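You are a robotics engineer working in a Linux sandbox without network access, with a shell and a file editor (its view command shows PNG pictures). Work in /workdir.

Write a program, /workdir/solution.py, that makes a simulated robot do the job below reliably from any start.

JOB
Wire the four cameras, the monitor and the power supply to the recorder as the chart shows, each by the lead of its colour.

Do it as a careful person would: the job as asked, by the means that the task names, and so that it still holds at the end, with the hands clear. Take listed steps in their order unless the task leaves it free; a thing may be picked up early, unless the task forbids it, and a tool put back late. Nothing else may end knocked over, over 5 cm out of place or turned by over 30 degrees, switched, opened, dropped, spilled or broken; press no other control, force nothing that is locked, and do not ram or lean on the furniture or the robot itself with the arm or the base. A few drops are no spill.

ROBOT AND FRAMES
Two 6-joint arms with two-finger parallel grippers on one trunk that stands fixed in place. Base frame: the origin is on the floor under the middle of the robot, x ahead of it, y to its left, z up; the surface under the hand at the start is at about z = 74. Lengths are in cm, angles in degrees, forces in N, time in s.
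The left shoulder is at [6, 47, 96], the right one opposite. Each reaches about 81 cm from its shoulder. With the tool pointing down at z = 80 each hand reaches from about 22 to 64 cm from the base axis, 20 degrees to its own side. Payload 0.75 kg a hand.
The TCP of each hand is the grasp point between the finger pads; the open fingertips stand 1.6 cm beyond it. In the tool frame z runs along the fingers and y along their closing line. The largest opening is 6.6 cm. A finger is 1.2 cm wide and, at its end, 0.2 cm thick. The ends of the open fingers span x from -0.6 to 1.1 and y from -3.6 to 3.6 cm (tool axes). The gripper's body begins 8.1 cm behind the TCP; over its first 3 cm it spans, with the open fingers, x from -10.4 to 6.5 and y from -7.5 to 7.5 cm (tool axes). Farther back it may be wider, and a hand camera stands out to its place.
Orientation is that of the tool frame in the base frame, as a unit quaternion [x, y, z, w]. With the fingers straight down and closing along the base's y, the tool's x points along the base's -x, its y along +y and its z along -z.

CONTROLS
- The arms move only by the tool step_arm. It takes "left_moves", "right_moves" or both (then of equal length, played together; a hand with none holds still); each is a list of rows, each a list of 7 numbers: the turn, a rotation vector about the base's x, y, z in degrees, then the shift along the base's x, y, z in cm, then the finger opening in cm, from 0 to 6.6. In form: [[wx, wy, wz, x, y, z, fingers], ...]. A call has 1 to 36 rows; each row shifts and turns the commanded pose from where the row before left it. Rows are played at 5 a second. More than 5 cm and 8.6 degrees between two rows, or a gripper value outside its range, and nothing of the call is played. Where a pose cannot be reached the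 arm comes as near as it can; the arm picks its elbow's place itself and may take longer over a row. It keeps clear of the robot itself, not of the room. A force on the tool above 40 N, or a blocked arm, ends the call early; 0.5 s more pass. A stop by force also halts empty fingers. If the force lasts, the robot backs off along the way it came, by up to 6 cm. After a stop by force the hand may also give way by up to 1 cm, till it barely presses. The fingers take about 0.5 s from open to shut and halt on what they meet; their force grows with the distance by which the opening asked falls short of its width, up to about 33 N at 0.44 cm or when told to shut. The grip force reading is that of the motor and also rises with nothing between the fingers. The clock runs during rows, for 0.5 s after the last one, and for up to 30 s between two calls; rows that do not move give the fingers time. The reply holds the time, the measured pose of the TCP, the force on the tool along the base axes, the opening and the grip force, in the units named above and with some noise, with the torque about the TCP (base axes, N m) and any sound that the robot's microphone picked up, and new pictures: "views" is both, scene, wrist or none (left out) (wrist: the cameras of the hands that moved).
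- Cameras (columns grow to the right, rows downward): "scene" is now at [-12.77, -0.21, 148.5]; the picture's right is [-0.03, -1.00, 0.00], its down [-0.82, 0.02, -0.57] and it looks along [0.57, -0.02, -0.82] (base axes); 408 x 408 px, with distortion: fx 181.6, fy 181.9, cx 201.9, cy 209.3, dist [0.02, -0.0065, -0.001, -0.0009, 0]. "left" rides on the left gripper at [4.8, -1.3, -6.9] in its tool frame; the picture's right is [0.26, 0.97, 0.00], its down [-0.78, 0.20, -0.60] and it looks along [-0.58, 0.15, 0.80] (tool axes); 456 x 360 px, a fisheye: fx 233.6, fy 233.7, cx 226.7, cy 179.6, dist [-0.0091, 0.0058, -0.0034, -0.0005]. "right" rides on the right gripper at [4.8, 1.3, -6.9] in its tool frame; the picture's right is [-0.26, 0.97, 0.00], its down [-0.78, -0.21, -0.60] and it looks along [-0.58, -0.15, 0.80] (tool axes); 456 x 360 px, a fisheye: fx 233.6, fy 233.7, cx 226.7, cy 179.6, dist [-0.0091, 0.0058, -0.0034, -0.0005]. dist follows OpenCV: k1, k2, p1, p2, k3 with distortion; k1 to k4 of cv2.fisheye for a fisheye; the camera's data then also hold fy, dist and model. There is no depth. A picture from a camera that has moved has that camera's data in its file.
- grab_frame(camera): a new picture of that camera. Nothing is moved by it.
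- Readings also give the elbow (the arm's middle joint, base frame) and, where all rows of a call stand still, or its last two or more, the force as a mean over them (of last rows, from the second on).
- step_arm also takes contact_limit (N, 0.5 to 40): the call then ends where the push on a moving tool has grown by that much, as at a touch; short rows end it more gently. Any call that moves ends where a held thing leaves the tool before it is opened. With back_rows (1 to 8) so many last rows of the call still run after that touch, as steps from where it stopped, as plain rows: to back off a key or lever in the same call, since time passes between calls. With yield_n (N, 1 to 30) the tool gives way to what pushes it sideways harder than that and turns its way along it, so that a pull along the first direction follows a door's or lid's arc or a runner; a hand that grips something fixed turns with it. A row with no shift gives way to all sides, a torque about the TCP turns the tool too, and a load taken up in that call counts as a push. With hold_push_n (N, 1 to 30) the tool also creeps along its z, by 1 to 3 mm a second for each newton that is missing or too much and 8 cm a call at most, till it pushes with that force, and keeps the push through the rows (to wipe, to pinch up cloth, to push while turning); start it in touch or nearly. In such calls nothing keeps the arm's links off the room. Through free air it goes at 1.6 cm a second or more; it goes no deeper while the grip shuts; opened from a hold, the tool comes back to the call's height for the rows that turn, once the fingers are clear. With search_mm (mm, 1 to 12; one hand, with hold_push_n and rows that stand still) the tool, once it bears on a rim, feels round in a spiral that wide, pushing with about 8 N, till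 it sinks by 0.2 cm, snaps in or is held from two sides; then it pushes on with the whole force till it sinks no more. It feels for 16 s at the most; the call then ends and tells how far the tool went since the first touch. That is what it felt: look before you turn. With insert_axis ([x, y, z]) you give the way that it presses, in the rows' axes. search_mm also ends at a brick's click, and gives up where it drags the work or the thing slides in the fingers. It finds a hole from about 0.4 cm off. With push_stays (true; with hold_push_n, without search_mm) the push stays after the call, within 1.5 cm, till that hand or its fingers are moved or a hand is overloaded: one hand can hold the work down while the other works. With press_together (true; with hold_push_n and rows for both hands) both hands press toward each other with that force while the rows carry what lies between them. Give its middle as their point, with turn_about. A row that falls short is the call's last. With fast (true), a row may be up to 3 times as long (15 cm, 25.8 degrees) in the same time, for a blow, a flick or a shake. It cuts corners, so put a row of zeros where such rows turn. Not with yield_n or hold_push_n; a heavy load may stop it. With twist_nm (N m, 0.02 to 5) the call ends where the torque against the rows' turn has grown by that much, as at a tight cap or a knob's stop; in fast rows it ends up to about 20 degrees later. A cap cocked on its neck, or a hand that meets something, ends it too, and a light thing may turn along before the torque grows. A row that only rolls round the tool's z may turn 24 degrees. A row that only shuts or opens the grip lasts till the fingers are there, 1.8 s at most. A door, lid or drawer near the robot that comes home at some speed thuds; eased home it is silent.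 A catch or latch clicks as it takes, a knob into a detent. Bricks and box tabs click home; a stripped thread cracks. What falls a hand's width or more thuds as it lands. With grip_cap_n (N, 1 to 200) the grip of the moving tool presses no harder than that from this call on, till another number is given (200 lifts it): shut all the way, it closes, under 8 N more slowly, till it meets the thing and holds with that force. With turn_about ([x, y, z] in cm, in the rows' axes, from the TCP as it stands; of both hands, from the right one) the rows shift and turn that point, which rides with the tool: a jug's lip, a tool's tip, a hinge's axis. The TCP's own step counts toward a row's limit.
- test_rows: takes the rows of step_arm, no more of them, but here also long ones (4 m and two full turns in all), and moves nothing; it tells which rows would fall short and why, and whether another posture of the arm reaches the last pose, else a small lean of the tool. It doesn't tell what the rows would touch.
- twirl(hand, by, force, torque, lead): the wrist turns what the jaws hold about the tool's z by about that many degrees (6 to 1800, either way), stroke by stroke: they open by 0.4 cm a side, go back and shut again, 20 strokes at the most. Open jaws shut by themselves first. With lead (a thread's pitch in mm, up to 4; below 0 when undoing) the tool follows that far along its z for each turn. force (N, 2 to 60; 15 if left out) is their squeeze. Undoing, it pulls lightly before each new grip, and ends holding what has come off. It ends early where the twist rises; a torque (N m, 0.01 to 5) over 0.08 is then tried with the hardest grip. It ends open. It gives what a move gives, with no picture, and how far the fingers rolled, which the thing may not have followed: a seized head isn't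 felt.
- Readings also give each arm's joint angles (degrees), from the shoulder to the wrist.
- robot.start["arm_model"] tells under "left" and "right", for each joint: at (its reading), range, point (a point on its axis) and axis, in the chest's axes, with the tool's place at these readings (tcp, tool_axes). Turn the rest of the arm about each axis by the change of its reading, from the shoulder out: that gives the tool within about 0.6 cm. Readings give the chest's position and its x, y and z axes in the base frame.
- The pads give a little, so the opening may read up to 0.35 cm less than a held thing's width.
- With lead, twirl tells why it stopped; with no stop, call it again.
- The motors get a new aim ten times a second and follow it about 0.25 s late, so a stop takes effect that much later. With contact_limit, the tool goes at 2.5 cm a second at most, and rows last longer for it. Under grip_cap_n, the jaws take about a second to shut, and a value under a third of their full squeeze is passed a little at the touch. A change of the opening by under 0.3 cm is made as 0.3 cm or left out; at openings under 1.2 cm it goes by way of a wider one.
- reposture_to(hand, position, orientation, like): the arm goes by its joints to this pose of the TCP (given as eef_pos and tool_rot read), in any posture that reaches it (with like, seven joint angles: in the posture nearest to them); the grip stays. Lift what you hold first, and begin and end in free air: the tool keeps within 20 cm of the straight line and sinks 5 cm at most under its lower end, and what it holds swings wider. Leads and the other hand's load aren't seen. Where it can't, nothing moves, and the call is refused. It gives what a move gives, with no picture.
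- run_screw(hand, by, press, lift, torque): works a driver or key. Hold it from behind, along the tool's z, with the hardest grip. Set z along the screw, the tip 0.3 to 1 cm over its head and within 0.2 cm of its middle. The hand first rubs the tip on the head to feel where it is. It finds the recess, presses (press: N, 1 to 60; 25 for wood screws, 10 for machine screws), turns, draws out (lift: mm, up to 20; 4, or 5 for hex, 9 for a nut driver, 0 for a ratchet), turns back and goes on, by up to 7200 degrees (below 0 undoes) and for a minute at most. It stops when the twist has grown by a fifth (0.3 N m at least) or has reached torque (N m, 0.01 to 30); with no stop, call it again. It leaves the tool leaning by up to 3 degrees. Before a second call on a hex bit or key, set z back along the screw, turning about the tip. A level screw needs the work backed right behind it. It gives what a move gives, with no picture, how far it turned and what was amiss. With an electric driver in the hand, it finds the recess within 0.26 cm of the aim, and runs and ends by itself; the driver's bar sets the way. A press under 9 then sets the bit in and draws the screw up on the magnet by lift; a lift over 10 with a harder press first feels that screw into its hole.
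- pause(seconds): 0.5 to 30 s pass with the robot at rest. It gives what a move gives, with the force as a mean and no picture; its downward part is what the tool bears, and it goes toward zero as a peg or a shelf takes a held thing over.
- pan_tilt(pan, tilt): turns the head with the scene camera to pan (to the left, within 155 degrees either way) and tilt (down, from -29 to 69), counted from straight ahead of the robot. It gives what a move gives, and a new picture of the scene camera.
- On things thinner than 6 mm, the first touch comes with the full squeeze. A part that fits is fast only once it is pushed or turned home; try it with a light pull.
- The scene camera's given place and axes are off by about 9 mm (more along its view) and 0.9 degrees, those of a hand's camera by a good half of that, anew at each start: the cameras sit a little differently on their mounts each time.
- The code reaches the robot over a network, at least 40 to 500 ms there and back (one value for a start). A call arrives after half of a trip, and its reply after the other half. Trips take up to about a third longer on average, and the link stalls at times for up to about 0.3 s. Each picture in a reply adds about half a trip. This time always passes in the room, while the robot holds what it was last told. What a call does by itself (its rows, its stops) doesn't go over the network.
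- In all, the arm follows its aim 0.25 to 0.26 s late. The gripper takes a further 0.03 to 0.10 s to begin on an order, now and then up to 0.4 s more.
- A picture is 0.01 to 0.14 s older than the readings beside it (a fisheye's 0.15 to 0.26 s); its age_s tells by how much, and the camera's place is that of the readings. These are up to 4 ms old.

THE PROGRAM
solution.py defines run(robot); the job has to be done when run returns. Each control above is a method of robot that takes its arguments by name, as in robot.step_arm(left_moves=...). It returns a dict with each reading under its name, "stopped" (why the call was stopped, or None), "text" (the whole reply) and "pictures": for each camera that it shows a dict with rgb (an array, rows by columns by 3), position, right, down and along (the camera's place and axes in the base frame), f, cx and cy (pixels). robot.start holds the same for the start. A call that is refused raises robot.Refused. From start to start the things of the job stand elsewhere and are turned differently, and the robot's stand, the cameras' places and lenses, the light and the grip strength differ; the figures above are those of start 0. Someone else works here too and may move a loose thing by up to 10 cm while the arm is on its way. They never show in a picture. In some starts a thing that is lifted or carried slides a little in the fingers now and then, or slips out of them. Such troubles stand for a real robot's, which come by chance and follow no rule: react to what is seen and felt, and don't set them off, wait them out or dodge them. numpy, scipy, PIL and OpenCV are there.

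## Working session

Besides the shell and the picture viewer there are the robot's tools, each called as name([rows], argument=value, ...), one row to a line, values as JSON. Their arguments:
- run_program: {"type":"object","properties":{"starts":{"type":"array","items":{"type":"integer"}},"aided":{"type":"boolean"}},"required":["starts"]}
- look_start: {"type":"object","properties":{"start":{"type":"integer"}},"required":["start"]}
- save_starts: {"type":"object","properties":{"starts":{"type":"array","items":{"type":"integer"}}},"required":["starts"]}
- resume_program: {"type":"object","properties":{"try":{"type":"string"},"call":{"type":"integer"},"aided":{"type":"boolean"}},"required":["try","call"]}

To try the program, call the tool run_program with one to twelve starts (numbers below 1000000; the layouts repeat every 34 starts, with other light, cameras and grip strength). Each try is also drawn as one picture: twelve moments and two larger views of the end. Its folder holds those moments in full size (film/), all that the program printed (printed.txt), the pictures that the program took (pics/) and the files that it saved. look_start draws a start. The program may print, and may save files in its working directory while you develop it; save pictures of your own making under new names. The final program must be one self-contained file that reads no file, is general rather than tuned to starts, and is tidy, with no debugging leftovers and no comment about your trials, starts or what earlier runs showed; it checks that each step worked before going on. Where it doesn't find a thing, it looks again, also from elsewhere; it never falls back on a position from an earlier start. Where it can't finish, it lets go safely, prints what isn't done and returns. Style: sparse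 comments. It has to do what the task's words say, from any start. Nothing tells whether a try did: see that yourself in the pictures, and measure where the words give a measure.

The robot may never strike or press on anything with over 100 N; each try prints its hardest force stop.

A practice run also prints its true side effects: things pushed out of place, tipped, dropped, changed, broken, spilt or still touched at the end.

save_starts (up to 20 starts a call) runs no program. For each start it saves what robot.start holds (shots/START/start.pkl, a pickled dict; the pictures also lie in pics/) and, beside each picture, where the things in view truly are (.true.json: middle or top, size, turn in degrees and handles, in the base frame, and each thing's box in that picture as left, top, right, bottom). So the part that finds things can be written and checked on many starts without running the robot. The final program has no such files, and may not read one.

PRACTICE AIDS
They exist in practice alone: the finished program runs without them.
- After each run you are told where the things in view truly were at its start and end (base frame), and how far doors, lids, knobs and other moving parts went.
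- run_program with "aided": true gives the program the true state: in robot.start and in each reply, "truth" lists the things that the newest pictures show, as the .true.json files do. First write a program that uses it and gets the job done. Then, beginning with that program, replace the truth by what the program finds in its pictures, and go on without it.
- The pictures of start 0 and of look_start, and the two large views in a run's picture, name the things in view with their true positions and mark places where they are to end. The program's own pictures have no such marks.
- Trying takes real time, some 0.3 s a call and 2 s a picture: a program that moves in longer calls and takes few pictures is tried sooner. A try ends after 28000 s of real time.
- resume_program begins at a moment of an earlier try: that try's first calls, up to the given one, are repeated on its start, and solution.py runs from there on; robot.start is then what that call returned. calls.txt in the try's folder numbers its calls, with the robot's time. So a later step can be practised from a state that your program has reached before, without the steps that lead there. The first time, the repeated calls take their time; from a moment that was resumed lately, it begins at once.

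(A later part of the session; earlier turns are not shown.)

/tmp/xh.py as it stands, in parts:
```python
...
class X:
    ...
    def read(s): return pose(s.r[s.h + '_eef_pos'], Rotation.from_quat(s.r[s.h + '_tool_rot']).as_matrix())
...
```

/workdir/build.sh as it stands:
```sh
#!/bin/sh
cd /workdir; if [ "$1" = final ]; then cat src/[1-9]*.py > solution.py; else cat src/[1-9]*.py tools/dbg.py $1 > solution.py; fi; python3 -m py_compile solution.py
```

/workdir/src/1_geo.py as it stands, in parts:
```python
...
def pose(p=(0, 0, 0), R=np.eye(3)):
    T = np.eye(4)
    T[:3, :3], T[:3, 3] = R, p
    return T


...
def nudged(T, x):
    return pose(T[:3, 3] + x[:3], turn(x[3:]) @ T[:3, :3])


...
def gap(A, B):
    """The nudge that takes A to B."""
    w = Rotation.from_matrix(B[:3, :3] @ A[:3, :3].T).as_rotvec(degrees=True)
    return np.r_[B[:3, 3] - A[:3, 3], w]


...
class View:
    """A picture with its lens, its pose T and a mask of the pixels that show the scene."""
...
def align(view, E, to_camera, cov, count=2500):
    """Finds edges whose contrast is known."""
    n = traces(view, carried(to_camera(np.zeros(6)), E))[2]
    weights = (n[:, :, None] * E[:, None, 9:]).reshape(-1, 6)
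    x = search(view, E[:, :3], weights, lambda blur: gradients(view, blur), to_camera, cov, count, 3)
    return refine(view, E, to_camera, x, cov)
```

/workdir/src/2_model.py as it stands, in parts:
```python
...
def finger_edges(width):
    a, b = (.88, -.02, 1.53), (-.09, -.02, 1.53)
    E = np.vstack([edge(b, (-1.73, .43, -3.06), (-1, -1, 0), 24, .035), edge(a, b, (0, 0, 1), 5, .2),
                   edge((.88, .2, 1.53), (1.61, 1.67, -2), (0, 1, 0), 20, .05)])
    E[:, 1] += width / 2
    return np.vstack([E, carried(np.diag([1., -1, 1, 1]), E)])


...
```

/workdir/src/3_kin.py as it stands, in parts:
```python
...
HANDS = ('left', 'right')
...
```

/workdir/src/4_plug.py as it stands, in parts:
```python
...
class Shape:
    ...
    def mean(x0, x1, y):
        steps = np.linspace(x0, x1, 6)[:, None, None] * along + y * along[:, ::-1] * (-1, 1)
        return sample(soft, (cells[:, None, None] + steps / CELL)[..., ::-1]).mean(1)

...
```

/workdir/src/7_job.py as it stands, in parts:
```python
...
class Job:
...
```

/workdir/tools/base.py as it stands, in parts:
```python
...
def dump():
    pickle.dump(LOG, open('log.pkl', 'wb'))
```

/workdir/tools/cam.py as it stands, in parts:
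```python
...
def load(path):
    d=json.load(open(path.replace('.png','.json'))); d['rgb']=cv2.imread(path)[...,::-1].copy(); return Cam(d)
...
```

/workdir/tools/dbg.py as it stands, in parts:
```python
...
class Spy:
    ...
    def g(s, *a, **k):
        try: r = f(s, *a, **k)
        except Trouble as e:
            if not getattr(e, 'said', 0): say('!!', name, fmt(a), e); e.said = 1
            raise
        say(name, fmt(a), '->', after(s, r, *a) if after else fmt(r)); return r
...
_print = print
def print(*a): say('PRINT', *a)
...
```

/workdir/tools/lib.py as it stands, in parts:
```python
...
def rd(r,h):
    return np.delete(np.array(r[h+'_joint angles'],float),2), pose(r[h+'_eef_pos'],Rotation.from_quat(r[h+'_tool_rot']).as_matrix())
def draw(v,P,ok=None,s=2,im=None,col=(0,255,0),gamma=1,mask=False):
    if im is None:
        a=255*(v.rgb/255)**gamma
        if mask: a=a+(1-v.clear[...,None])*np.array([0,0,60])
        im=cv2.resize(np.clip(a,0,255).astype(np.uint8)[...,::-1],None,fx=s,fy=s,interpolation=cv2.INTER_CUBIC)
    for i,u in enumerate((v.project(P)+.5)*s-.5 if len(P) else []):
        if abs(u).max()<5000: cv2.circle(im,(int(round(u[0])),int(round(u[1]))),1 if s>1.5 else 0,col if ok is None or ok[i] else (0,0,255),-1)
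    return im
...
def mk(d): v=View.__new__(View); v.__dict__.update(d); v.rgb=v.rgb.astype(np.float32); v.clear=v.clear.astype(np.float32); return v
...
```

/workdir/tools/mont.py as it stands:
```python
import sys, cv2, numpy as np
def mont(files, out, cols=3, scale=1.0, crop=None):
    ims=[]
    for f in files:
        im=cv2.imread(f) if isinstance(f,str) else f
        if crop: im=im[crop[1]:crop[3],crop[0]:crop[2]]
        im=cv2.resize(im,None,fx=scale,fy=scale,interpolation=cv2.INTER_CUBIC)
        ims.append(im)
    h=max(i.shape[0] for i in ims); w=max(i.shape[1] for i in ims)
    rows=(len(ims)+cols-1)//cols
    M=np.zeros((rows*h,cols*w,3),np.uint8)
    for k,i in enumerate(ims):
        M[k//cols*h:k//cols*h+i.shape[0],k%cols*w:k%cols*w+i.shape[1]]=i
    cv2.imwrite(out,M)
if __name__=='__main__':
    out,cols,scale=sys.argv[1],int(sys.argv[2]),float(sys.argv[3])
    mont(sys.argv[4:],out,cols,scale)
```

```bash
cd /workdir && cat src/5_arm.py src/3_kin.py
```

```text
# ---------------------------------------------------------------- arms

WRIST = 20
PLATE_FRONT, PLATE_TOP = 17.3, 84.1
TRAVEL_Z = 11
# x, y to the hand's side, z, pitch, opening
CALIBRATION_POSES = ((-17, 15, 17, 12, 6.6), (-11, 10, 9, 25, 4), (-14, 19, 13, 18, 6.6), (-18, 6, 19, 8, 5),
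                     (-14, 8, 12, 22, 6.6), (-19, 12, 22, 15, 3))


class Trouble(Exception):
    """A step did not work; the caller may look again and retry."""


@contextlib.contextmanager
def reported():
    try:
        yield
    except Trouble as trouble:
        print(trouble)


def hand_pose(p, yaw=0., pitch=0., roll=0.):
    """Tool pose with the camera behind, fingers swung forward from straight down by pitch."""
    return facing(p, yaw, 0, roll) @ facing(rise=pitch) @ DOWN


def blend(A, B, laps):
    """The way from A to B as a function of 0..1, and its length in rows; laps adds whole turns about the vertical."""
    yaws = [angles(T @ DOWN)[0] for T in (A, B)]
    tilts = [gap(np.eye(4), facing(yaw=-yaw) @ T @ DOWN)[3:] for yaw, T in zip(yaws, (A, B))]
    swing, lean, shift = wrap(yaws[1] - yaws[0]) + 360 * laps, tilts[1] - tilts[0], B[:3, 3] - A[:3, 3]
    way = lambda s: facing(A[:3, 3] + s * shift, yaws[0] + s * swing) @ pose(R=turn(tilts[0] + s * lean)) @ DOWN
    return way, norm(shift), abs(swing) + norm(lean)


class Arm:
    def __init__(self, rig, name):
        self.rig, self.name, self.side = rig, name, 1 if name == 'left' else -1
        self.bias, self.mount, self.cornered = np.zeros(6), None, False
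        self.update(rig.robot.start)
        self.grip = min(self.width, 6.6)

    def update(self, reply):
        get = lambda key: reply[self.name + '_' + key]
        self.read = pose(get('eef_pos'), Rotation.from_quat(get('tool_rot')).as_matrix())
        self.q = np.array(get('joint angles'), float)[self.chain.used]
        self.width = get('grip_width')

    @property
    def chain(self):
        return self.rig.calibration.chains[self.name]

    @property
    def tool(self):
        return nudged(self.rig.calibration.tool(self.name, self.q, self.read), self.bias)

    def slack(self, q):
        """Degrees left to the nearest joint limit."""
        return min((q - self.chain.range[:, 0]).min(), (self.chain.range[:, 1] - q).min())

    def posture(self, T):
        """Joint readings for a tool pose in the arm's usual posture, or None."""
        base = self.rig.calibration.parts(self.name)[0] @ T
        out = mapped(base, (0, 0, -WRIST)) - self.chain.points[1]
        swing = -np.degrees(np.arctan2(out[1], out[0]))
        seed = np.array([swing * self.side, 25, 85, 0, 60, wrap(swing + angles(base @ DOWN)[0]) * self.side])
        q = self.rig.calibration.joints(self.name, T, seed) if norm(out) < 62 else None
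        return None if q is None or self.slack(q) < 8 or q[4] < 4 else q

    def strain(self, T, opening=3.):
        """How awkward a tool pose is for this arm: 0 if easy, infinite if out of reach."""
        q = self.posture(T)
        if q is None or q[2] < 32 or q[4] < 13:
            return np.inf
        # The robot keeps the hand as it reads it off its own plate; the true hand has to stay off as well.
        tools = self.chain.forward(q), self.rig.calibration.parts(self.name)[0] @ T
        P = np.vstack([mapped(tool, np.vstack([RAILS, finger_points(opening)])) for tool in tools])
        room = np.maximum(P[:, 0] - PLATE_FRONT, P[:, 2] - PLATE_TOP).min()
        if room < 0:
            return np.inf
        return max(0, 80 - q[2]) / 20 + max(0, 25 - q[4]) / 6 + max(0, 20 - self.slack(q)) / 12 + 3 * max(0, .8 - room)

    def straight(self, A, B, q, stride):
        """Joint readings, a row apart, along the straight line from A to B; None if the arm can't follow or its wrist would flip."""
        for laps in (0, -1, 1):
            way, length, swing = blend(A, B, laps)
            count, leg = int(max(1, np.ceil(length / stride), np.ceil(swing / 7.5))), [q]
            for s in np.arange(1, count + 1) / count:
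                step = self.rig.calibration.joints(self.name, nudged(way(s), -self.bias), leg[-1])
                if step is None or step[4] < 2 or self.slack(step) < min(3, self.slack(q) - .5):
                    break
                parts = int(np.ceil(abs(step - leg[-1]).max() / 12 + 1e-6))
                leg += list(np.linspace(leg[-1], step, parts + 1)[1:])
            else:
                return leg[1:]

    def curved(self, A, B, q, stride):
        """The way by the joints into the usual posture; None unless it keeps the hand up and off the devices."""
        goal = self.posture(nudged(B, -self.bias))
        if goal is not None and q[4] > -3:
            count = int(max(abs(goal - q).max() / 7, norm(gap(A, B)[:3]) / stride)) + 1
            leg = list(np.linspace(q, goal, count + 1)[1:])
            way = [self.rig.calibration.tool(self.name, step, self.chain.forward(step)) for step in leg]
            if all(T[2, 3] > min(A[2, 3], B[2, 3], 8) - 1 and clearance(T, self.width, ()) > 0 for T in way):
                return leg

    def route(self, targets, stride):
        A, route = self.tool, [self.q]
        for B in targets:
            leg = self.straight(A, B, route[-1], stride) or self.curved(A, B, route[-1], stride)
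            if leg is None:
                return None
            A, route = B, route + leg
        return route[1:]

    def rows(self, route, grip, start=None):
        poses, rows = [self.read if start is None else start] + [self.chain.forward(q) for q in route], []
        for A, B in zip(poses, poses[1:]):
            step = gap(A, B)
            parts = int(max(1, np.ceil(norm(step[:3]) / 4.8), np.ceil(norm(step[3:]) / 8.4)))
            rows += [[*(step[3:] / parts), *(step[:3] / parts), grip]] * parts
        return rows

    def play(self, rows):
        for i in range(0, len(rows), 36):
            moves = {self.name + '_moves': [[float(v) for v in row] for row in rows[i:i + 36]]}
            reply = self.rig.call(self.rig.robot.step_arm, views='none', **moves)
            if reply['stopped']:
                break
        self.grip = rows[-1][6]
        return reply

    def move(self, *targets, grip=None, stride=3., rest=1):
        """One pass through the targets. Where the robot's plate is in the way, the hand backs off it."""
        grip = self.grip if grip is None else grip
        if norm(gap(self.tool, targets[-1])[:3]) > 6:
            self.bias = np.zeros(6)
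        route = self.route(targets, stride)
        if route is None:
            self.cornered = True
            raise Trouble('the %s hand cannot reach' % self.name)
        if "robot's body" in self.play(self.rows(route, grip) + [[0] * 6 + [grip]] * rest)['text']:
            self.play([[0, 0, 0, .6, 0, .6, grip]])

    def go(self, *targets, within=.8, tries=3, **options):
        """Moves through the targets and trims the end pose."""
        for _ in range(tries):
            self.move(*targets, **options)
            targets, miss = targets[-1:], gap(self.tool, targets[-1])
            if norm(miss[:3]) < within and norm(miss[3:]) < 1 + 4 * within:
                return
        if norm(miss[:3]) > within + 1:
            raise Trouble('the %s hand was held up' % self.name)

    def unwind(self):
        """Lifts the open hand and takes the arm back to its usual posture, high over the table."""
        self.cornered, self.bias, like = False, np.zeros(6), np.zeros(7)
        self.play([[0, 0, 0, 0, 0, 2, self.grip]] * int(np.clip((21 - self.tool[2, 3]) / 2, 1, 9)))
        q = self.posture(hand_pose((-15, 15 * self.side, 21)))
        if q is not None:
            like[self.chain.used], T = q, self.chain.forward(q)
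            self.rig.call(self.rig.robot.reposture_to, hand=self.name, position=T[:3, 3].tolist(),
                          orientation=Rotation.from_matrix(T[:3, :3]).as_quat().tolist(), like=like.tolist())

    def raised(self):
        return shifted(self.tool, (0, 0, max(0, TRAVEL_Z - self.tool[2, 3])))

    def set_grip(self, grip):
        for _ in range(3):
            if not self.play([[0] * 6 + [grip]] * 2)['stopped']:
                break

    def picture(self):
        view = View(self.rig.robot.grab_frame(camera=self.name)['pictures'][self.name])
        self.read = view.stated @ inv(self.stated_mount)
        return view

    def look(self, view=None):
        """A placed picture from this hand. It also refreshes the calibration."""
        view, calibration = view or self.picture(), self.rig.calibration
        mask_fingers(view, self.mount, self.width)
        tool, view.edges = calibration.fit(view, self.name, self.q, self.read, self.mount)
        self.bias = gap(calibration.tool(self.name, self.q, self.read), tool)
        view.T = tool @ self.mount
        table = table_colour(view)
        self.table = self.table if table is None else table
        view.tints = tints(view, self.table)
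        return view


class Rig:
    def __init__(self, robot):
        self.robot, self.time, self.snaps = robot, 0, 0
        self.calibration = Calibration(robot.start, self.locate_bench())
        self.arms = [Arm(self, name) for name in HANDS]

    def call(self, control, **arguments):
        try:
            reply = control(**arguments)
        except self.robot.Refused as refusal:
            raise Trouble('a move was refused: %s' % refusal)
        self.time = reply['t']
        self.snaps += 'snap' in str(reply.get('heard'))
        for arm in self.arms:
            arm.update(reply)
        return reply

    def locate_bench(self):
        bench = find_bench(View(self.robot.start['pictures']['scene']))
        for pan, tilt in ((0, 48), (12, 42), (-12, 42)):
            if bench is None:
                bench = find_bench(View(self.robot.pan_tilt(pan=pan, tilt=tilt)['pictures']['scene']))
        if bench is None:
            raise Trouble('the chart is not in sight')
        return bench

    def calibrate(self, arm):
        """Finds the camera's seat on the hand and the arm's errors."""
        first = View(self.robot.start['pictures'][arm.name])
        reading = pose(self.robot.start[arm.name + '_eef_pos'], Rotation.from_quat(self.robot.start[arm.name + '_tool_rot']).as_matrix())
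        arm.stated_mount, arm.table = inv(reading) @ first.stated, np.array([170., 160, 150])
        seen, good = [(first, arm.width)], 0
        for x, y, z, pitch, grip in CALIBRATION_POSES:
            arm.go(hand_pose((x, y * arm.side, z), 0, pitch), grip=grip, within=2, rest=2)
            view = arm.picture()
            seen.append((view, arm.width))
            arm.mount = find_mount(seen, arm.stated_mount)
            if arm.mount is not None:
                clear = view.clear.copy()
                good += arm.look(view).edges >= 70
                view.clear = clear
            if good >= 2:
                return
        raise Trouble('the %s camera does not make out the bench' % arm.name)

    def park(self, arm, grip=None):
        """Lifts the hand and takes it out to its own side."""
        spot = inv(self.calibration.parts(arm.name)[0]) @ hand_pose((27, 40 * arm.side, 98))
        arm.go(arm.raised(), spot, within=3, grip=grip)


# ---------------------------------------------------------------- kinematics and calibration

HANDS = ('left', 'right')
DOWN = pose(R=np.diag([-1., 1, -1]))


class Chain:
    """An arm's six joints, in the base frame."""

    def __init__(self, start, hand):
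        model = start['arm_model'][hand]
        chest = pose(start['chest position'], np.array(start['chest axes'], float).T)
        self.used = [i for i, axis in enumerate(model['axis']) if any(axis)]
        self.at, self.range, axes, points = (np.array(model[k], float)[self.used] for k in ('at', 'range', 'axis', 'point'))
        self.axes = axes / norm(axes, axis=1, keepdims=True) @ chest[:3, :3].T
        self.points = mapped(chest, points)
        u, _, vt = np.linalg.svd(np.array(model['tool_axes'], float).T)
        self.tool = chest @ pose(model['tcp'], u @ vt)

    def forward(self, q, jacobian=False):
        R, p, axes, points = np.eye(3), np.zeros(3), [], []
        for angle, axis, point in zip(q - self.at, self.axes, self.points):
            axes.append(R @ axis)
            points.append(R @ point + p)
            step = turn(axis * angle)
            R, p = R @ step, p + R @ (point - step @ point)
        T = pose(p, R) @ self.tool
        if not jacobian:
            return T
        return T, np.c_[np.cross(axes, T[:3, 3] - np.array(points)) * np.pi / 180, axes].T

    def solve(self, target, q):
        """Joint angles near q for the target, or None."""
        scale = np.array([1, 1, 1, .3, .3, .3])
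        for _ in range(40):
            T, J = self.forward(q, True)
            e, J = gap(T, target) * scale, J * scale[:, None]
            if norm(e) < .004:
                return q
            step = J.T @ np.linalg.solve(J @ J.T + 2e-5 * np.eye(6), e)
            q = q + step * min(1, 25 / abs(step).max())
        return None


class Calibration:
    """Kalman filter for the bench's pose in the base frame and for the offsets of both arms' joints."""

    JOINT_SD = (2, 1.5, 1.5, 3.5, 3, 3.5)
    LOOSE = np.diag(np.array([.12, .12, .12, .35, .35, .35]) ** 2)

    def __init__(self, start, bench):
        self.chains = {hand: Chain(start, hand) for hand in HANDS}
        self.first_guess = bench
        self.state = np.zeros(18)
        self.cov = np.diag(np.r_[1.5, 1.5, .4, .2, .2, 1, self.JOINT_SD, self.JOINT_SD] ** 2)

    def parts(self, hand, state=None):
        state = self.state if state is None else state
        return nudged(self.first_guess, state[:6]), state[6:].reshape(2, 6)[HANDS.index(hand)]

    def tool(self, hand, q, read, state=None):
        """True pose of the tool on the bench, from the joint and pose readings."""
        bench, offsets = self.parts(hand, state)
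        chain = self.chains[hand]
        return inv(bench) @ chain.forward(q + offsets) @ inv(chain.forward(q)) @ read

    def joints(self, hand, T, q):
        """Joint readings near q that bring the tool to T on the bench, or None."""
        bench, offsets = self.parts(hand)
        q = self.chains[hand].solve(bench @ T, q + offsets)
        return None if q is None else q - offsets

    def fit(self, view, hand, q, read, mount):
        """Places a hand's view by the bench's edges and learns from it. Gives the tool's pose and the edges found."""
        guess = self.tool(hand, q, read)
        J = slopes(lambda s: gap(guess, self.tool(hand, q, read, s)), self.state)
        prior = J @ self.cov @ J.T + self.LOOSE
        to_camera = lambda x: inv(nudged(guess, x) @ mount)
        sight = (guess @ mount)[:3, 3] - BENCH[:, :3]
        edges = BENCH[(BENCH[:, 0] < 0) | (-sight[:, 0] > .25 * norm(sight, axis=1))]
        x, cov, agree, shown = align(view, edges, to_camera, prior)
        info, unsure = inv(prior), np.trace(prior[3:, 3:]) > 4
        needed = max(70, .65 * shown.sum(), min(120, .82 * shown.sum())) if unsure else max(25, .45 * shown.sum())
        if agree.sum() < needed or x @ info @ x > 30:
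            return guess, 0
        gain = self.cov @ J.T @ info
        self.state = self.state + gain @ x
        self.cov = self.cov - gain @ (prior - cov) @ gain.T
        return nudged(guess, x), int(agree.sum())


def find_mount(views, stated):
    """The camera's true pose on the tool, from the fingers' edges in (view, opening) pairs; None if they don't fit."""
    prior = np.diag(np.array([.45, .35, .45, .35, .35, .35]) ** 2)
    to_camera = lambda x: inv(nudged(stated, x))
    fits = []
    for view, width in views:
        E = finger_edges(width)
        x, cov, agree, _ = align(view, E, to_camera, prior, 4000)
        fits.append((agree.sum(), x, inv(cov)))
    most, best, _ = max(fits, key=lambda f: f[0])
    fits = [f for f in fits if norm(f[1][:3] - best[:3]) < .3]
    H = sum(f[2] for f in fits) - (len(fits) - 1) * inv(prior)
    return nudged(stated, np.linalg.solve(H, sum(f[2] @ f[1] for f in fits))) if most >= 45 else None


def mask_fingers(view, mount, width):
    for piece, side in itertools.product(FINGER, (1, -1)):
        view.blank(mapped(inv(mount), (piece + (0, width / 2, 0)) * (1, side, 1)))


def find_bench(view):
    """Rough pose of the bench from the head's picture, by the coloured bars of the chart; None if it isn't there."""
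    tint = view.rgb / (view.rgb.sum(2, keepdims=True) + 30)
    tint = tint - tint.mean(2, keepdims=True)
    x, y = np.meshgrid(np.arange(30, 70, .5), np.arange(-30, 30, .5))
    origins = np.stack([x, y, np.full_like(x, 74)], -1).reshape(-1, 1, 3)
    bars = np.array([[(0, s, 3.6 * i) for s in (-7.4, -6.5, -5.6, 5.6, 6.5, 7.4)] for i in range(1, 5)])
    beyond = bars[:, [0, -1]] * (1, 9.1 / 7.4, 1)
    colour = lambda P: norm(sample(tint, view.project(origins + mapped(CHART, P.reshape(-1, 3)))), axis=2)
    score = np.minimum(colour(bars), .15).reshape(len(origins), 4, -1).mean(2).min(1) - colour(beyond).mean(1)
    if score.max() < .02:
        return None
    guess = pose(origins[score.argmax(), 0])
    prior = np.diag(np.array([2, 1, 1, .7, .7, 1]) ** 2)
    to_camera = lambda z: inv(view.T) @ nudged(guess, z)
    z, _, agree, _ = align(view, BENCH, to_camera, prior)
    return facing(guess[:3, 3] + (z[0], z[1], 0), z[5] / 2) if agree.sum() > 100 else None
```

```bash
cd /workdir && cat src/1_geo.py | sed -n 60,227p; cat tools/lib.py; cat > /tmp/xm.py <<'EOF'

MOUNTS = []
_fm = find_mount
def find_mount(views, stated):
    r = _fm(views, stated)
    MOUNTS.append(([(dict(v.__dict__, rgb=v.rgb.astype(np.uint8), tints=None, clear=v.clear.astype(np.uint8)), w) for v, w in views], stated, r))
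    return r
def work(s):
    pickle.dump(MOUNTS, open('mounts.pkl', 'wb'))
    for a in s.rig.arms: _print(a.name, gap(a.stated_mount, a.mount).round(2))
    s.active = None
Job.work = work
EOF
./build.sh /tmp/xm.py
```

```text
def wrap(a, period=360):
    return (a + period / 2) % period - period / 2


def slopes(f, x, h=1e-3):
    f0 = f(x)
    return np.stack([(f(x + d) - f0) / h for d in np.eye(len(x)) * h], -1)


def sample(img, uv):
    flat = uv.reshape(-1, 2).astype(np.float32)
    grid = np.r_[flat, np.zeros((1024 - len(flat) % 1024, 2), np.float32)].reshape(-1, 1024, 2)
    out = cv2.remap(img, grid, None, cv2.INTER_LINEAR, borderMode=cv2.BORDER_CONSTANT)
    return out.reshape((-1,) + img.shape[2:])[:len(flat)].reshape(uv.shape[:-1] + img.shape[2:])


class View:
    """A picture with its lens, its pose T and a mask of the pixels that show the scene."""

    def __init__(self, pic):
        self.rgb = pic['rgb'].astype(np.float32)
        u, _, vt = np.linalg.svd(np.array([pic['right'], pic['down'], pic['along']], float).T)
        self.stated = self.T = pose(pic['position'], u @ vt)
        self.f, self.c = np.array([pic['f'], pic['fy']]), np.array([pic['cx'], pic['cy']])
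        self.k, self.fisheye = np.array(pic['dist'], float), pic['model'] == 'fisheye'
        h, w = self.rgb.shape[:2]
        y, x = np.mgrid[:h, :w]
        inside = (x > 1) & (y > 1) & (x < w - 2) & (y < h - 2)
        if self.fisheye:
            inside &= np.hypot(x - self.c[0], y - self.c[1]) < 1.02 * self.f[0]
        self.clear = inside.astype(np.float32)

    def pixels(self, Q):
        k = self.k
        if self.fisheye:
            r = np.hypot(Q[..., 0], Q[..., 1]) + 1e-12
            a = np.minimum(np.arctan2(r, Q[..., 2]), 1.6)
            a2 = a * a
            m = Q[..., :2] * (a * (1 + a2 * (k[0] + a2 * (k[1] + a2 * (k[2] + a2 * k[3])))) / r)[..., None]
        else:
            x, y = (np.clip(Q[..., i] / np.maximum(Q[..., 2], 1e-6), -2, 2) for i in (0, 1))
            r2 = x * x + y * y
            g = 1 + r2 * (k[0] + r2 * (k[1] + r2 * k[4]))
            m = np.stack([x * g + 2 * k[2] * x * y + k[3] * (r2 + 2 * x * x),
                          y * g + k[2] * (r2 + 2 * y * y) + 2 * k[3] * x * y], -1)
        return m * self.f + self.c

    def project(self, P):
        return self.pixels(mapped(inv(self.T), P))

    def blank(self, P, margin=2):
        """Masks the outline of the points P (camera frame)."""
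        hull = cv2.convexHull(np.round(self.pixels(P) * 8).astype(np.int32))
        cv2.fillConvexPoly(self.clear, hull, 0, shift=3)
        if margin:
            cv2.polylines(self.clear, [hull], True, 0, 2 * margin, shift=3)


# ---------------------------------------------------------------- fitting edge models to pictures
# An edge model has a row per sample: point, tangent, normal, and the mix of colours that rises along the normal.

def edge(a, b, normal, count, trim=.08, mix=GREY):
    a, b = np.array(a, float), np.array(b, float)
    s = np.linspace(trim, 1 - trim, count)
    return np.c_[a + s[:, None] * (b - a), np.tile(np.r_[(b - a) / norm(b - a), normal, mix], (count, 1))]


def outline(y, z, w, h, sign, across, up, mix=GREY):
    """Edges of a rectangle in the plane x = 0; sign is 1 where it is darker than its ground."""
    rows = []
    for s in (-1, 1):
        rows.append(edge((0, y - w / 2, z + s * h / 2), (0, y + w / 2, z + s * h / 2), (0, 0, s * sign), across, .12, mix))
        rows.append(edge((0, y + s * w / 2, z - h / 2), (0, y + s * w / 2, z + h / 2), (0, s * sign, 0), up, .25, mix))
    return np.vstack(rows)


def carried(T, E):
    R = T[:3, :3].T
    return np.c_[mapped(T, E[:, :3]), E[:, 3:6] @ R, E[:, 6:9] @ R, E[:, 9:]]


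def traces(view, E):
    """Pixels, tangents and normals in the picture of edges given in the camera frame."""
    uv = view.pixels(E[:, :3])
    t = view.pixels(E[:, :3] + .01 * E[:, 3:6]) - uv
    t /= norm(t, axis=1, keepdims=True) + 1e-12
    n = t[:, ::-1] * [1, -1]
    side = ((view.pixels(E[:, :3] + .01 * E[:, 6:9]) - uv) * n).sum(1)
    return uv, t, n * np.where(side < 0, -1, 1)[:, None]


def gradients(view, blur):
    """Picture gradients along columns and rows, per colour, with their size saturated."""
    soft = cv2.GaussianBlur(np.log(view.rgb + 14), (0, 0), blur)
    G = np.dstack([cv2.Sobel(soft, -1, 1, 0), cv2.Sobel(soft, -1, 0, 1)]) * blur / 8
    return G * view.clear[..., None] / np.sqrt((G ** 2).sum(2, keepdims=True) / 3 + .05 ** 2)


def search(view, P, weights, features, to_camera, cov, count, power):
    """Random search for the nudge, within cov, that lays the points P on the features that their weights ask for."""
    best = np.zeros((1, len(cov)))
    keep = sample(view.clear, view.pixels(mapped(to_camera(best[0]), P))) > .5
    if keep.sum() < 12:
        return best[0]
    P, weights = P[keep], weights[keep].astype(np.float32)
    root, info = np.linalg.cholesky(cov), inv(cov)
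    place = lambda x: view.pixels(mapped(to_camera(x), P))
    spread = np.median(norm(slopes(place, best[0]) @ root, axis=(1, 2)))
    while True:
        F, J = features(float(np.clip(spread / 4, 1, 4))), slopes(place, best[0])
        steps = RNG.normal(size=(count, len(cov))) @ root.T * spread / np.median(norm(J @ root, axis=(1, 2)))
        X = np.r_[best, best[RNG.integers(len(best), size=count)] + steps]
        U = place(best[0]) + np.tensordot(X - best[0], J, (1, 2))
        match = sum(np.einsum('ijk,jk->ij', sample(F[..., k:k + 3].copy(), U), weights[:, k:k + 3]) for k in (0, 3))
        score = (np.clip(match, 0, 1) ** power).sum(1) - .5 * ((X @ info) * X).sum(1)
        best = X[np.argsort(-score)[:20]]
        if spread < 1.2:
            return best[0]
        spread /= 2


def peaks(strength, offsets, reach):
    """For each profile the offset of its best peak, near ones preferred, and whether it has one."""
    mid = strength[:, 1:-1]
    top = (mid >= strength[:, 2:]) & (mid > strength[:, :-2]) & (mid > 1)
    score = np.where(top, np.minimum(mid, 5) * np.exp(-.5 * (offsets[1:-1] / reach) ** 2), 0)
    i, j = np.arange(len(mid)), score.argmax(1) + 1
    a, b, c = strength[i, j - 1], strength[i, j], strength[i, j + 1]
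    return offsets[j] + .25 * (a - c) / np.minimum(a - 2 * b + c, -1e-6), score.max(1) > 0


def profiles(img, uv, t, n, offsets):
    U = uv[:, None, None] + offsets[None, :, None, None] * n[:, None, None] + np.array([-1, 0, 1])[:, None] * t[:, None, None]
    return sample(img, U).mean(2)


def brightness_steps(view, uv, t, n, reach):
    s = np.arange(-reach - 1.5, reach + 1.51, .5)
    p = profiles(view.rgb, uv, t, n, s).mean(2)
    rise = p[:, 3:] + p[:, 2:-1] - p[:, 1:-2] - p[:, :-3]
    level = (p[:, 3:] + p[:, :-3]) / 2 + 12
    shift, found = peaks(rise / level.mean(1, keepdims=True) / .12, s[:-3] + .75, reach)
    return shift, found & (profiles(view.clear, uv, t, n, s).min(1) > .9)


def refine(view, E, to_camera, x, cov, steps=brightness_steps, reaches=(3, 2, 1.5, 1.5), noise=.7):
    """Robust least squares on sub-pixel edges. Gives the nudge, its covariance, and which samples agree and show."""
    info = inv(cov)
    for reach in reaches:
        uv, t, n = traces(view, carried(to_camera(x), E))
        shift, found = steps(view, uv, t, n, reach)
        miss = lambda z: ((view.pixels(mapped(to_camera(z), E[:, :3])) - uv) * n).sum(1) - shift
        for _ in range(3):
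            e, J = miss(x), slopes(miss, x)
            w = found / (1 + (e / (.3 * reach)) ** 2) / noise ** 2
            H = J.T @ (J * w[:, None]) + info
            x = x - np.linalg.solve(H, J.T @ (w * e) + info @ x)
    return x, inv(H), found & (abs(miss(x)) < 1), sample(view.clear, uv) > .9


def align(view, E, to_camera, cov, count=2500):
    """Finds edges whose contrast is known."""
    n = traces(view, carried(to_camera(np.zeros(6)), E))[2]
    weights = (n[:, :, None] * E[:, None, 9:]).reshape(-1, 6)
    x = search(view, E[:, :3], weights, lambda blur: gradients(view, blur), to_camera, cov, count, 3)
    return refine(view, E, to_camera, x, cov)
import glob, pickle, sys, time
sys.path.insert(0,'/workdir/tools')
for _f in sorted(glob.glob('/workdir/src/[1-8]_*.py')): exec(compile(open(_f).read(),_f,'exec'))
from mont import mont
np.set_printoptions(precision=2,suppress=True,linewidth=190)
def rd(r,h):
    return np.delete(np.array(r[h+'_joint angles'],float),2), pose(r[h+'_eef_pos'],Rotation.from_quat(r[h+'_tool_rot']).as_matrix())
def draw(v,P,ok=None,s=2,im=None,col=(0,255,0),gamma=1,mask=False):
    if im is None:
        a=255*(v.rgb/255)**gamma
        if mask: a=a+(1-v.clear[...,None])*np.array([0,0,60])
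        im=cv2.resize(np.clip(a,0,255).astype(np.uint8)[...,::-1],None,fx=s,fy=s,interpolation=cv2.INTER_CUBIC)
    for i,u in enumerate((v.project(P)+.5)*s-.5 if len(P) else []):
        if abs(u).max()<5000: cv2.circle(im,(int(round(u[0])),int(round(u[1]))),1 if s>1.5 else 0,col if ok is None or ok[i] else (0,0,255),-1)
    return im
def replay(path,calib=None):
    """calibrated views of a log: list of (k,hand,view,toolpose,width,n)"""
    L=pickle.load(open(path,'rb')); s=L[0][1]
    if 'arm_model' not in s: s=calib; L=[('',s)]+L
    C=Calibration(s,find_bench(View(s['pictures']['scene']))); last=dict(s); raw=[]
    for k,(tag,r) in enumerate(L):
        last.update({a:b for a,b in r.items() if a!='pictures'})
        for h in HANDS:
            if h in r.get('pictures',{}): raw.append((k,h,r['pictures'][h],*rd(last,h),last[h+'_grip_width']))
    mounts={}
    for h in HANDS:
        R=[x for x in raw if x[1]==h]; mounts[h]=find_mount([(View(x[2]),x[5]) for x in R if x[5]>3][:5],inv(R[0][4])@View(R[0][2]).stated)
    out=[]
    for rep in (0,1):
        out=[]
        for k,h,pic,q,T,w in raw:
            v=View(pic); mask_fingers(v,mounts[h],w); P,n=C.fit(v,h,q,T,mounts[h]); v.T=P@mounts[h]; out.append((k,h,v,P,w,n))
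    return C,mounts,out
def mk(d): v=View.__new__(View); v.__dict__.update(d); v.rgb=v.rgb.astype(np.float32); v.clear=v.clear.astype(np.float32); return v
def truth(st):
    import json
    return {(t['name'],tuple(t['centre'])):t for c in ('scene','left','right') for t in json.load(open(f'/workdir/shots/{st}/pics/000_{c}.true.json'))['things'] if 'plug' in t['name']}.values()
def crop(v,T,sh,s=4,half=170,ok=None,E=None,gamma=.7):
    if E is None: E=sh.edges(mapped(inv(T),v.T[:3,3]))
    im=np.pad(draw(v,mapped(T,E[:,:3]),ok,s=s,gamma=gamma),((half,half),(half,half),(0,0)))
    x,y=np.clip(v.project(T[:3,3]),0,(455,359))*s; x,y=int(x),int(y); return im[y:y+2*half,x:x+2*half]
```

run_program(starts=[114], aided=true)

```text
start 114: the program ran to its end; ended at 25 s after 15 calls; force stops 0; side effects: none; picture: runs/054_start114/film.png
truly, at the start (base frame, cm): green network lead middle [28.6, 5.7, 74.3]; green network plug middle [28.2, 27.9, 74.6], turned 1.0 degrees; green network plug middle [28.7, -16.6, 74.6], turned 178.0 degrees; white video lead middle [31.6, 12.7, 74.4]; white video plug middle [34.8, 34.5, 74.6], turned -8.0 degrees; white video plug middle [27.7, -9.0, 74.7], turned 168.0 degrees; red network lead middle [33.7, 2.0, 74.3]; red network plug middle [34.1, 24.3, 74.6], turned -1.0 degrees; red network plug middle [33.5, -20.2, 74.6], turned 180.0 degrees; blue network lead middle [37.2, 4.0, 74.3]; blue network plug middle [37.8, 26.2, 74.6], turned -2.0 degrees; blue network plug middle [36.5, -18.2, 74.6], turned 178.0 degrees; black power lead middle [43.9, -8.0, 74.4]; black power plug middle [48.5, 13.5, 74.6], turned -12.0 degrees; black power plug middle [40.5, -29.7, 74.6], turned 174.0 degrees;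 yellow network lead middle [45.1, 12.8, 74.3]
truly, at the end (base frame, cm): green network lead middle [28.6, 5.7, 74.3]; green network plug middle [28.2, 27.9, 74.6], turned 1.0 degrees; green network plug middle [28.7, -16.6, 74.6], turned 178.0 degrees; white video lead middle [31.6, 12.7, 74.4]; white video plug middle [34.8, 34.5, 74.6], turned -8.0 degrees; white video plug middle [27.7, -9.0, 74.7], turned 168.0 degrees; red network lead middle [33.7, 2.0, 74.3]; red network plug middle [34.1, 24.3, 74.6], turned -1.0 degrees; red network plug middle [33.5, -20.2, 74.6], turned 180.0 degrees; blue network lead middle [37.2, 4.0, 74.3]; blue network plug middle [37.8, 26.2, 74.6], turned -2.0 degrees; blue network plug middle [36.5, -18.2, 74.6], turned 178.0 degrees; black power lead middle [43.9, -8.0, 74.4]; black power plug middle [40.5, -29.7, 74.6], turned 174.0 degrees; yellow network lead middle [45.1, 12.8, 74.3]; yellow network plug middle [47.0, 34.9, 74.6], turned -11.0 degrees
left [ 0.61  0.07 -0.83 -0.79  0.09  0.32]
right [-0.06  0.26 -0.13  0.    0.18  0.16]
seated 0 missing ['48 V', 'CAM A', 'CAM B', 'CAM C', 'CAM D', 'CH 1', 'CH 2', 'CH 3', 'CH 4', 'VIDEO', 'monitor', 'supply'] troubles 0 shifts 0 cpu 2
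```

```bash
cd /workdir && cat > /tmp/m1.py <<'EOF'
exec(open('/workdir/tools/lib.py').read())
M=pickle.load(open('runs/054_start114/mounts.pkl','rb'))
print(len(M))
ims=[]
prior = np.diag(np.array([.45, .35, .45, .35, .35, .35]) ** 2)
for views,stated,r in (M[1],M[-1]):
    print('result',gap(stated,r))
    for d,w in views:
        v=mk(d); E=finger_edges(w); tc=lambda x: inv(nudged(stated,x))
        for k in range(3):
            x,cov,agree,shown=align(v,E,tc,prior,4000)
            print('  w',w,x,agree.sum(),shown.sum(),np.sqrt(np.diag(cov)),[int(agree[a:b].sum()) for a,b in ((0,24),(24,29),(29,49),(49,73),(73,78),(78,98))])
        v.T=nudged(stated,x); ims.append(draw(v,E[:,:3],agree,s=2,gamma=.55)[:460])
cv2.imwrite('v/a.png',np.vstack([np.hstack([ims[i],ims[i+3]]) for i in range(3)]))
EOF
python3 /tmp/m1.py
```

```text
4
result [ 0.61  0.07 -0.83 -0.79  0.09  0.32]
  w 6.61 [ 0.86 -0.11 -1.57 -0.07  0.16 -0.11] 84 98 [0.03 0.04 0.03 0.2  0.21 0.16] [24, 0, 20, 24, 5, 11]
  w 6.61 [ 0.86 -0.11 -1.57 -0.07  0.16 -0.11] 84 98 [0.03 0.04 0.03 0.2  0.21 0.16] [24, 0, 20, 24, 5, 11]
  w 6.61 [ 0.86 -0.11 -1.57 -0.08  0.16 -0.11] 84 98 [0.03 0.04 0.03 0.2  0.21 0.16] [24, 0, 20, 24, 5, 11]
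  w 6.61 [ 0.64  0.28 -0.85 -0.17  0.17  1.01] 86 98 [0.03 0.04 0.03 0.21 0.22 0.16] [24, 5, 16, 22, 0, 19]
  w 6.61 [ 0.86 -0.13 -1.57 -0.11  0.17 -0.2 ] 92 98 [0.03 0.04 0.03 0.19 0.22 0.15] [24, 5, 18, 20, 5, 20]
  w 6.61 [ 0.64  0.28 -0.85 -0.17  0.17  1.01] 86 98 [0.03 0.04 0.03 0.21 0.22 0.16] [24, 5, 16, 22, 0, 19]
  w 4.0 [ 0.6   0.15 -0.83 -0.16  0.09  0.67] 83 98 [0.03 0.04 0.04 0.21 0.23 0.22] [24, 5, 20, 21, 1, 12]
  w 4.0 [ 0.6   0.15 -0.83 -0.16  0.09  0.67] 83 98 [0.03 0.04 0.04 0.21 0.24 0.23] [24, 5, 20, 21, 1, 12]
  w 4.0 [ 0.6   0.15 -0.83 -0.16  0.08  0.67] 83 98 [0.03 0.04 0.04 0.21 0.24 0.23] [24, 5, 20, 21, 1, 12]
result [-0.06  0.26 -0.13  0.    0.18  0.16]
  w 6.61 [-0.05  0.29 -0.12  0.12  0.13  0.21] 96 98 [0.02 0.04 0.03 0.18 0.18 0.13] [24, 5, 20, 24, 5, 18]
  w 6.61 [-0.05  0.28 -0.12  0.11  0.14  0.21] 96 98 [0.02 0.04 0.03 0.18 0.18 0.13] [24, 5, 20, 24, 5, 18]
  w 6.61 [-0.05  0.29 -0.12  0.11  0.13  0.21] 96 98 [0.02 0.04 0.03 0.18 0.18 0.13] [24, 5, 20, 24, 5, 18]
  w 6.61 [-0.04  0.28 -0.13  0.06  0.11  0.2 ] 95 98 [0.02 0.04 0.03 0.18 0.19 0.13] [23, 5, 19, 24, 5, 19]
  w 6.61 [-0.05  0.28 -0.13  0.07  0.13  0.21] 95 98 [0.02 0.04 0.03 0.18 0.19 0.13] [23, 5, 19, 24, 5, 19]
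  w 6.61 [-0.04  0.28 -0.13  0.07  0.11  0.2 ] 95 98 [0.02 0.04 0.03 0.18 0.19 0.13] [23, 5, 19, 24, 5, 19]
  w 4.0 [-0.09  0.24 -0.07 -0.08  0.24  0.13] 89 98 [0.03 0.04 0.03 0.18 0.21 0.17] [21, 5, 16, 22, 5, 20]
  w 4.0 [-0.09  0.24 -0.08 -0.08  0.24  0.14] 89 98 [0.03 0.04 0.04 0.18 0.21 0.17] [21, 5, 16, 22, 5, 20]
  w 4.0 [-0.09  0.24 -0.08 -0.08  0.24  0.13] 89 98 [0.03 0.04 0.03 0.18 0.21 0.17] [21, 5, 16, 22, 5, 20]
```

View /workdir/v/a.png

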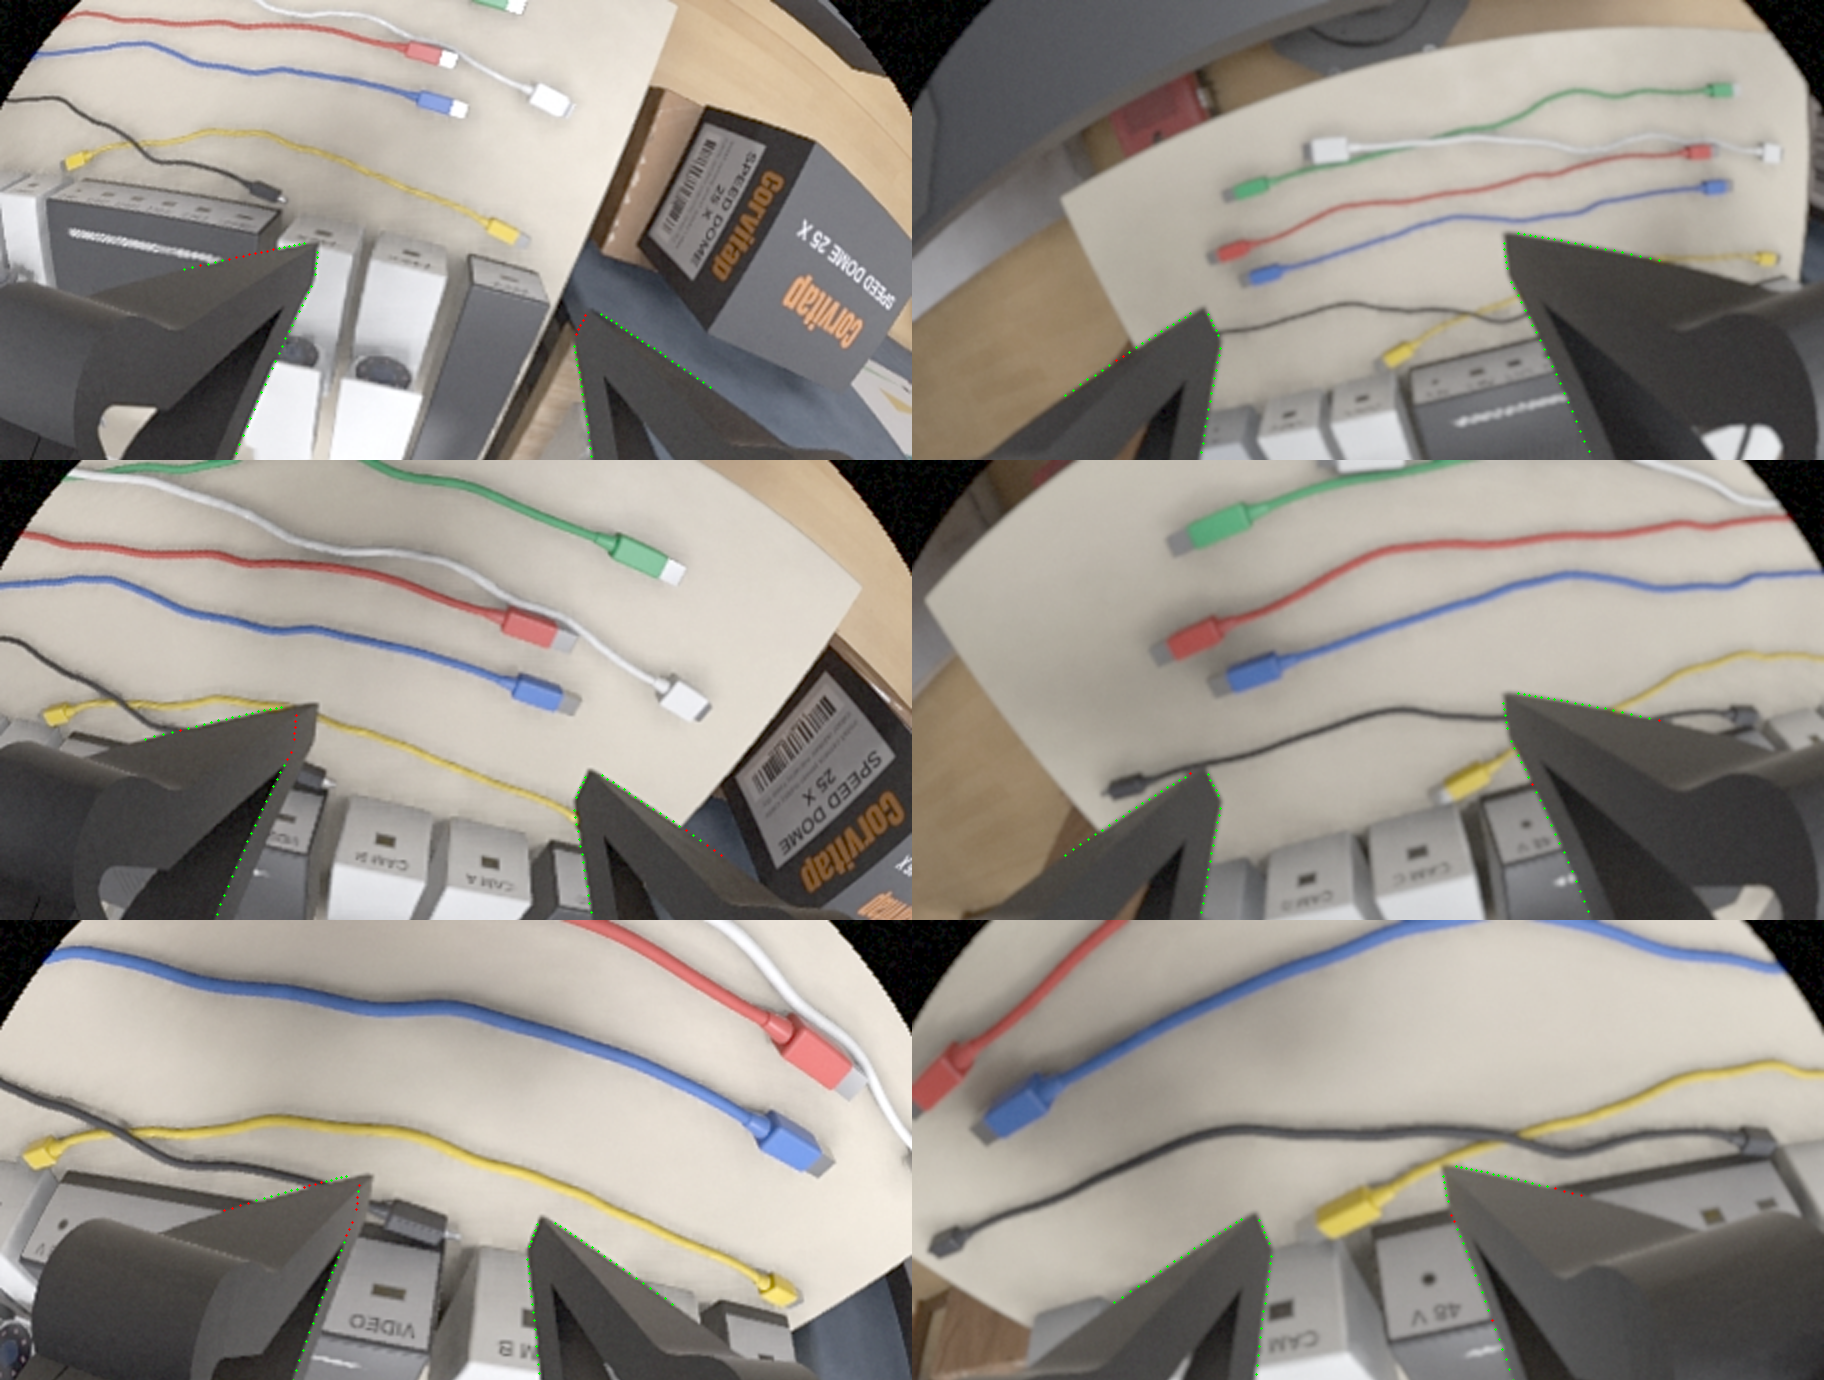

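```bash
cd /workdir && cat > /tmp/m2.py <<'EOF'
exec(open('/workdir/tools/lib.py').read())
import os
R=[]
for st in sorted(int(s) for s in os.listdir('shots')):
    s=pickle.load(open(f'shots/{st}/start.pkl','rb'))
    for h in HANDS:
        v=View(s['pictures'][h]); stated=inv(rd(s,h)[1])@v.stated; w=s[h+'_grip_width']; E=finger_edges(w)
        prior=np.diag(np.array([.35,.35,.45,.35,.35,.35])**2); out=[]
        for d in (-1.4,0,1.4):
            base=stated@pose((0,0,d)); tc=lambda x: inv(base@nudged(np.eye(4),x))
            x,cov,agree,shown=align(v,E,tc,prior,4000); x[2]+=d; out.append((int(agree.sum()),x))
        n,x=max(out,key=lambda o:o[0]); R.append(np.r_[st,n,x])
        alt=[(a,round(float(b[2]),2)) for a,b in out if norm(b[:3]-x[:3])>.3]
        if n<75 or abs(x[2])>1 or any(a>n-10 for a,_ in alt): print(st,h,n,x,alt)
R=np.array(R); g=R[R[:,1]>=70]; print(len(R),len(g),'mean',g[:,2:].mean(0),'sd',g[:,2:].std(0),'max',abs(g[:,2:]).max(0))
EOF
python3 /tmp/m2.py; sed -n 1,58p src/1_geo.py
```

```text
1 left 84 [-0.42  0.21 -0.38 -0.27 -0.26  0.14] [(77, 0.34)]
4 left 74 [-0.06  0.38 -0.41 -0.14  0.15  0.35] [(74, 1.54)]
5 left 85 [ 0.33  0.4   0.92  0.   -0.57  0.46] [(84, 0.05)]
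6 left 92 [-0.33 -0.62 -1.04  0.11 -0.33  0.24] []
7 left 76 [ 0.09  0.59 -0.35  0.18  0.43 -0.4 ] [(75, 0.47), (75, 0.47)]
8 left 87 [-0.25  0.18  0.03  0.13  0.04 -0.51] [(84, 0.78)]
9 left 86 [-0.18  0.24  1.13  0.17 -0.2   0.24] [(50, -2.28)]
9 right 92 [ 0.15  0.1  -0.15 -0.07 -0.44  0.53] [(83, 0.59)]
10 left 86 [ 0.64  0.15  1.05 -0.06  0.47 -0.05] [(38, -0.92)]
17 left 94 [-0.16  0.29 -1.03 -0.06 -0.04 -0.06] [(88, -0.29)]
20 left 81 [ 0.37  0.33 -0.92 -0.1   0.13 -0.33] [(81, -0.07), (81, -0.07)]
21 left 80 [ 0.1   0.6  -0.73 -0.24 -0.02  0.04] [(76, 0.15), (73, 0.16)]
24 left 82 [-0.38  0.22 -0.45  0.02 -0.   -0.2 ] [(82, 0.23), (82, 0.24)]
25 left 78 [-0.15  0.2   0.21 -0.21  0.06 -0.54] [(70, 1.03)]
26 right 87 [-0.06  0.25  0.02  0.01  0.03  0.41] [(83, 0.88)]
27 right 95 [-0.13 -0.21 -1.6   0.33 -0.21 -0.11] [(86, 0.33)]
29 right 93 [ 0.34 -0.17 -0.52 -0.16  0.2   0.37] [(86, 0.16)]
31 left 74 [ 0.1  -0.29 -0.79  0.07  0.02  0.06] []
32 left 83 [ 0.72 -0.08 -0.48 -0.2   0.23  0.07] [(78, 1.42)]
33 right 78 [ 0.39 -0.47  2.44  0.45 -0.66  1.03] [(34, -0.66), (72, 1.19)]
114 left 84 [ 0.11  0.25 -1.78  0.13  0.16 -0.02] [(78, 0.18)]
119 right 93 [-0.51  0.14 -1.07  0.29 -0.12  0.41] [(84, 0.87)]
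140 left 83 [ 0.47  0.12 -1.11 -0.22  0.01  0.6 ] [(70, 0.8)]
86 86 mean [ 0.02  0.01 -0.03 -0.03  0.01  0.03] sd [0.3  0.31 0.66 0.2  0.22 0.32] max [0.84 0.95 2.44 0.45 0.66 1.03]
"""Wires the cameras, the monitor and the supply to the recorder.

Lengths are in cm and angles in degrees. Poses are 4x4 matrices in the bench frame: its origin lies on
the table under the middle of the recorder's face, x points into the devices, y to the left, z up.
"""
import contextlib
import itertools

import cv2
import numpy as np
from numpy.linalg import inv, norm
from scipy.spatial.transform import Rotation

RNG = np.random.default_rng(0)
GREY = (1 / 3, 1 / 3, 1 / 3)


# ---------------------------------------------------------------- geometry

def turn(w):
    return cv2.Rodrigues(np.radians(np.array(w, float)))[0]


def pose(p=(0, 0, 0), R=np.eye(3)):
    T = np.eye(4)
    T[:3, :3], T[:3, 3] = R, p
    return T


def facing(p=(0, 0, 0), yaw=0., rise=0., roll=0.):
    """Pose whose x axis points along yaw and rises by rise."""
    return pose(p, turn((0, 0, yaw)) @ turn((0, -rise, 0)) @ turn((roll, 0, 0)))


def angles(T):
    yaw, dip, roll = Rotation.from_matrix(T[:3, :3]).as_euler('ZYX', degrees=True)
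    return np.array([yaw, -dip, roll])


def nudged(T, x):
    return pose(T[:3, 3] + x[:3], turn(x[3:]) @ T[:3, :3])


def shifted(T, d):
    return pose(T[:3, 3] + d, T[:3, :3])


def gap(A, B):
    """The nudge that takes A to B."""
    w = Rotation.from_matrix(B[:3, :3] @ A[:3, :3].T).as_rotvec(degrees=True)
    return np.r_[B[:3, 3] - A[:3, 3], w]


def mapped(T, P):
    return np.asarray(P, float) @ T[:3, :3].T + T[:3, 3]


def ramp(v, low, high):
```

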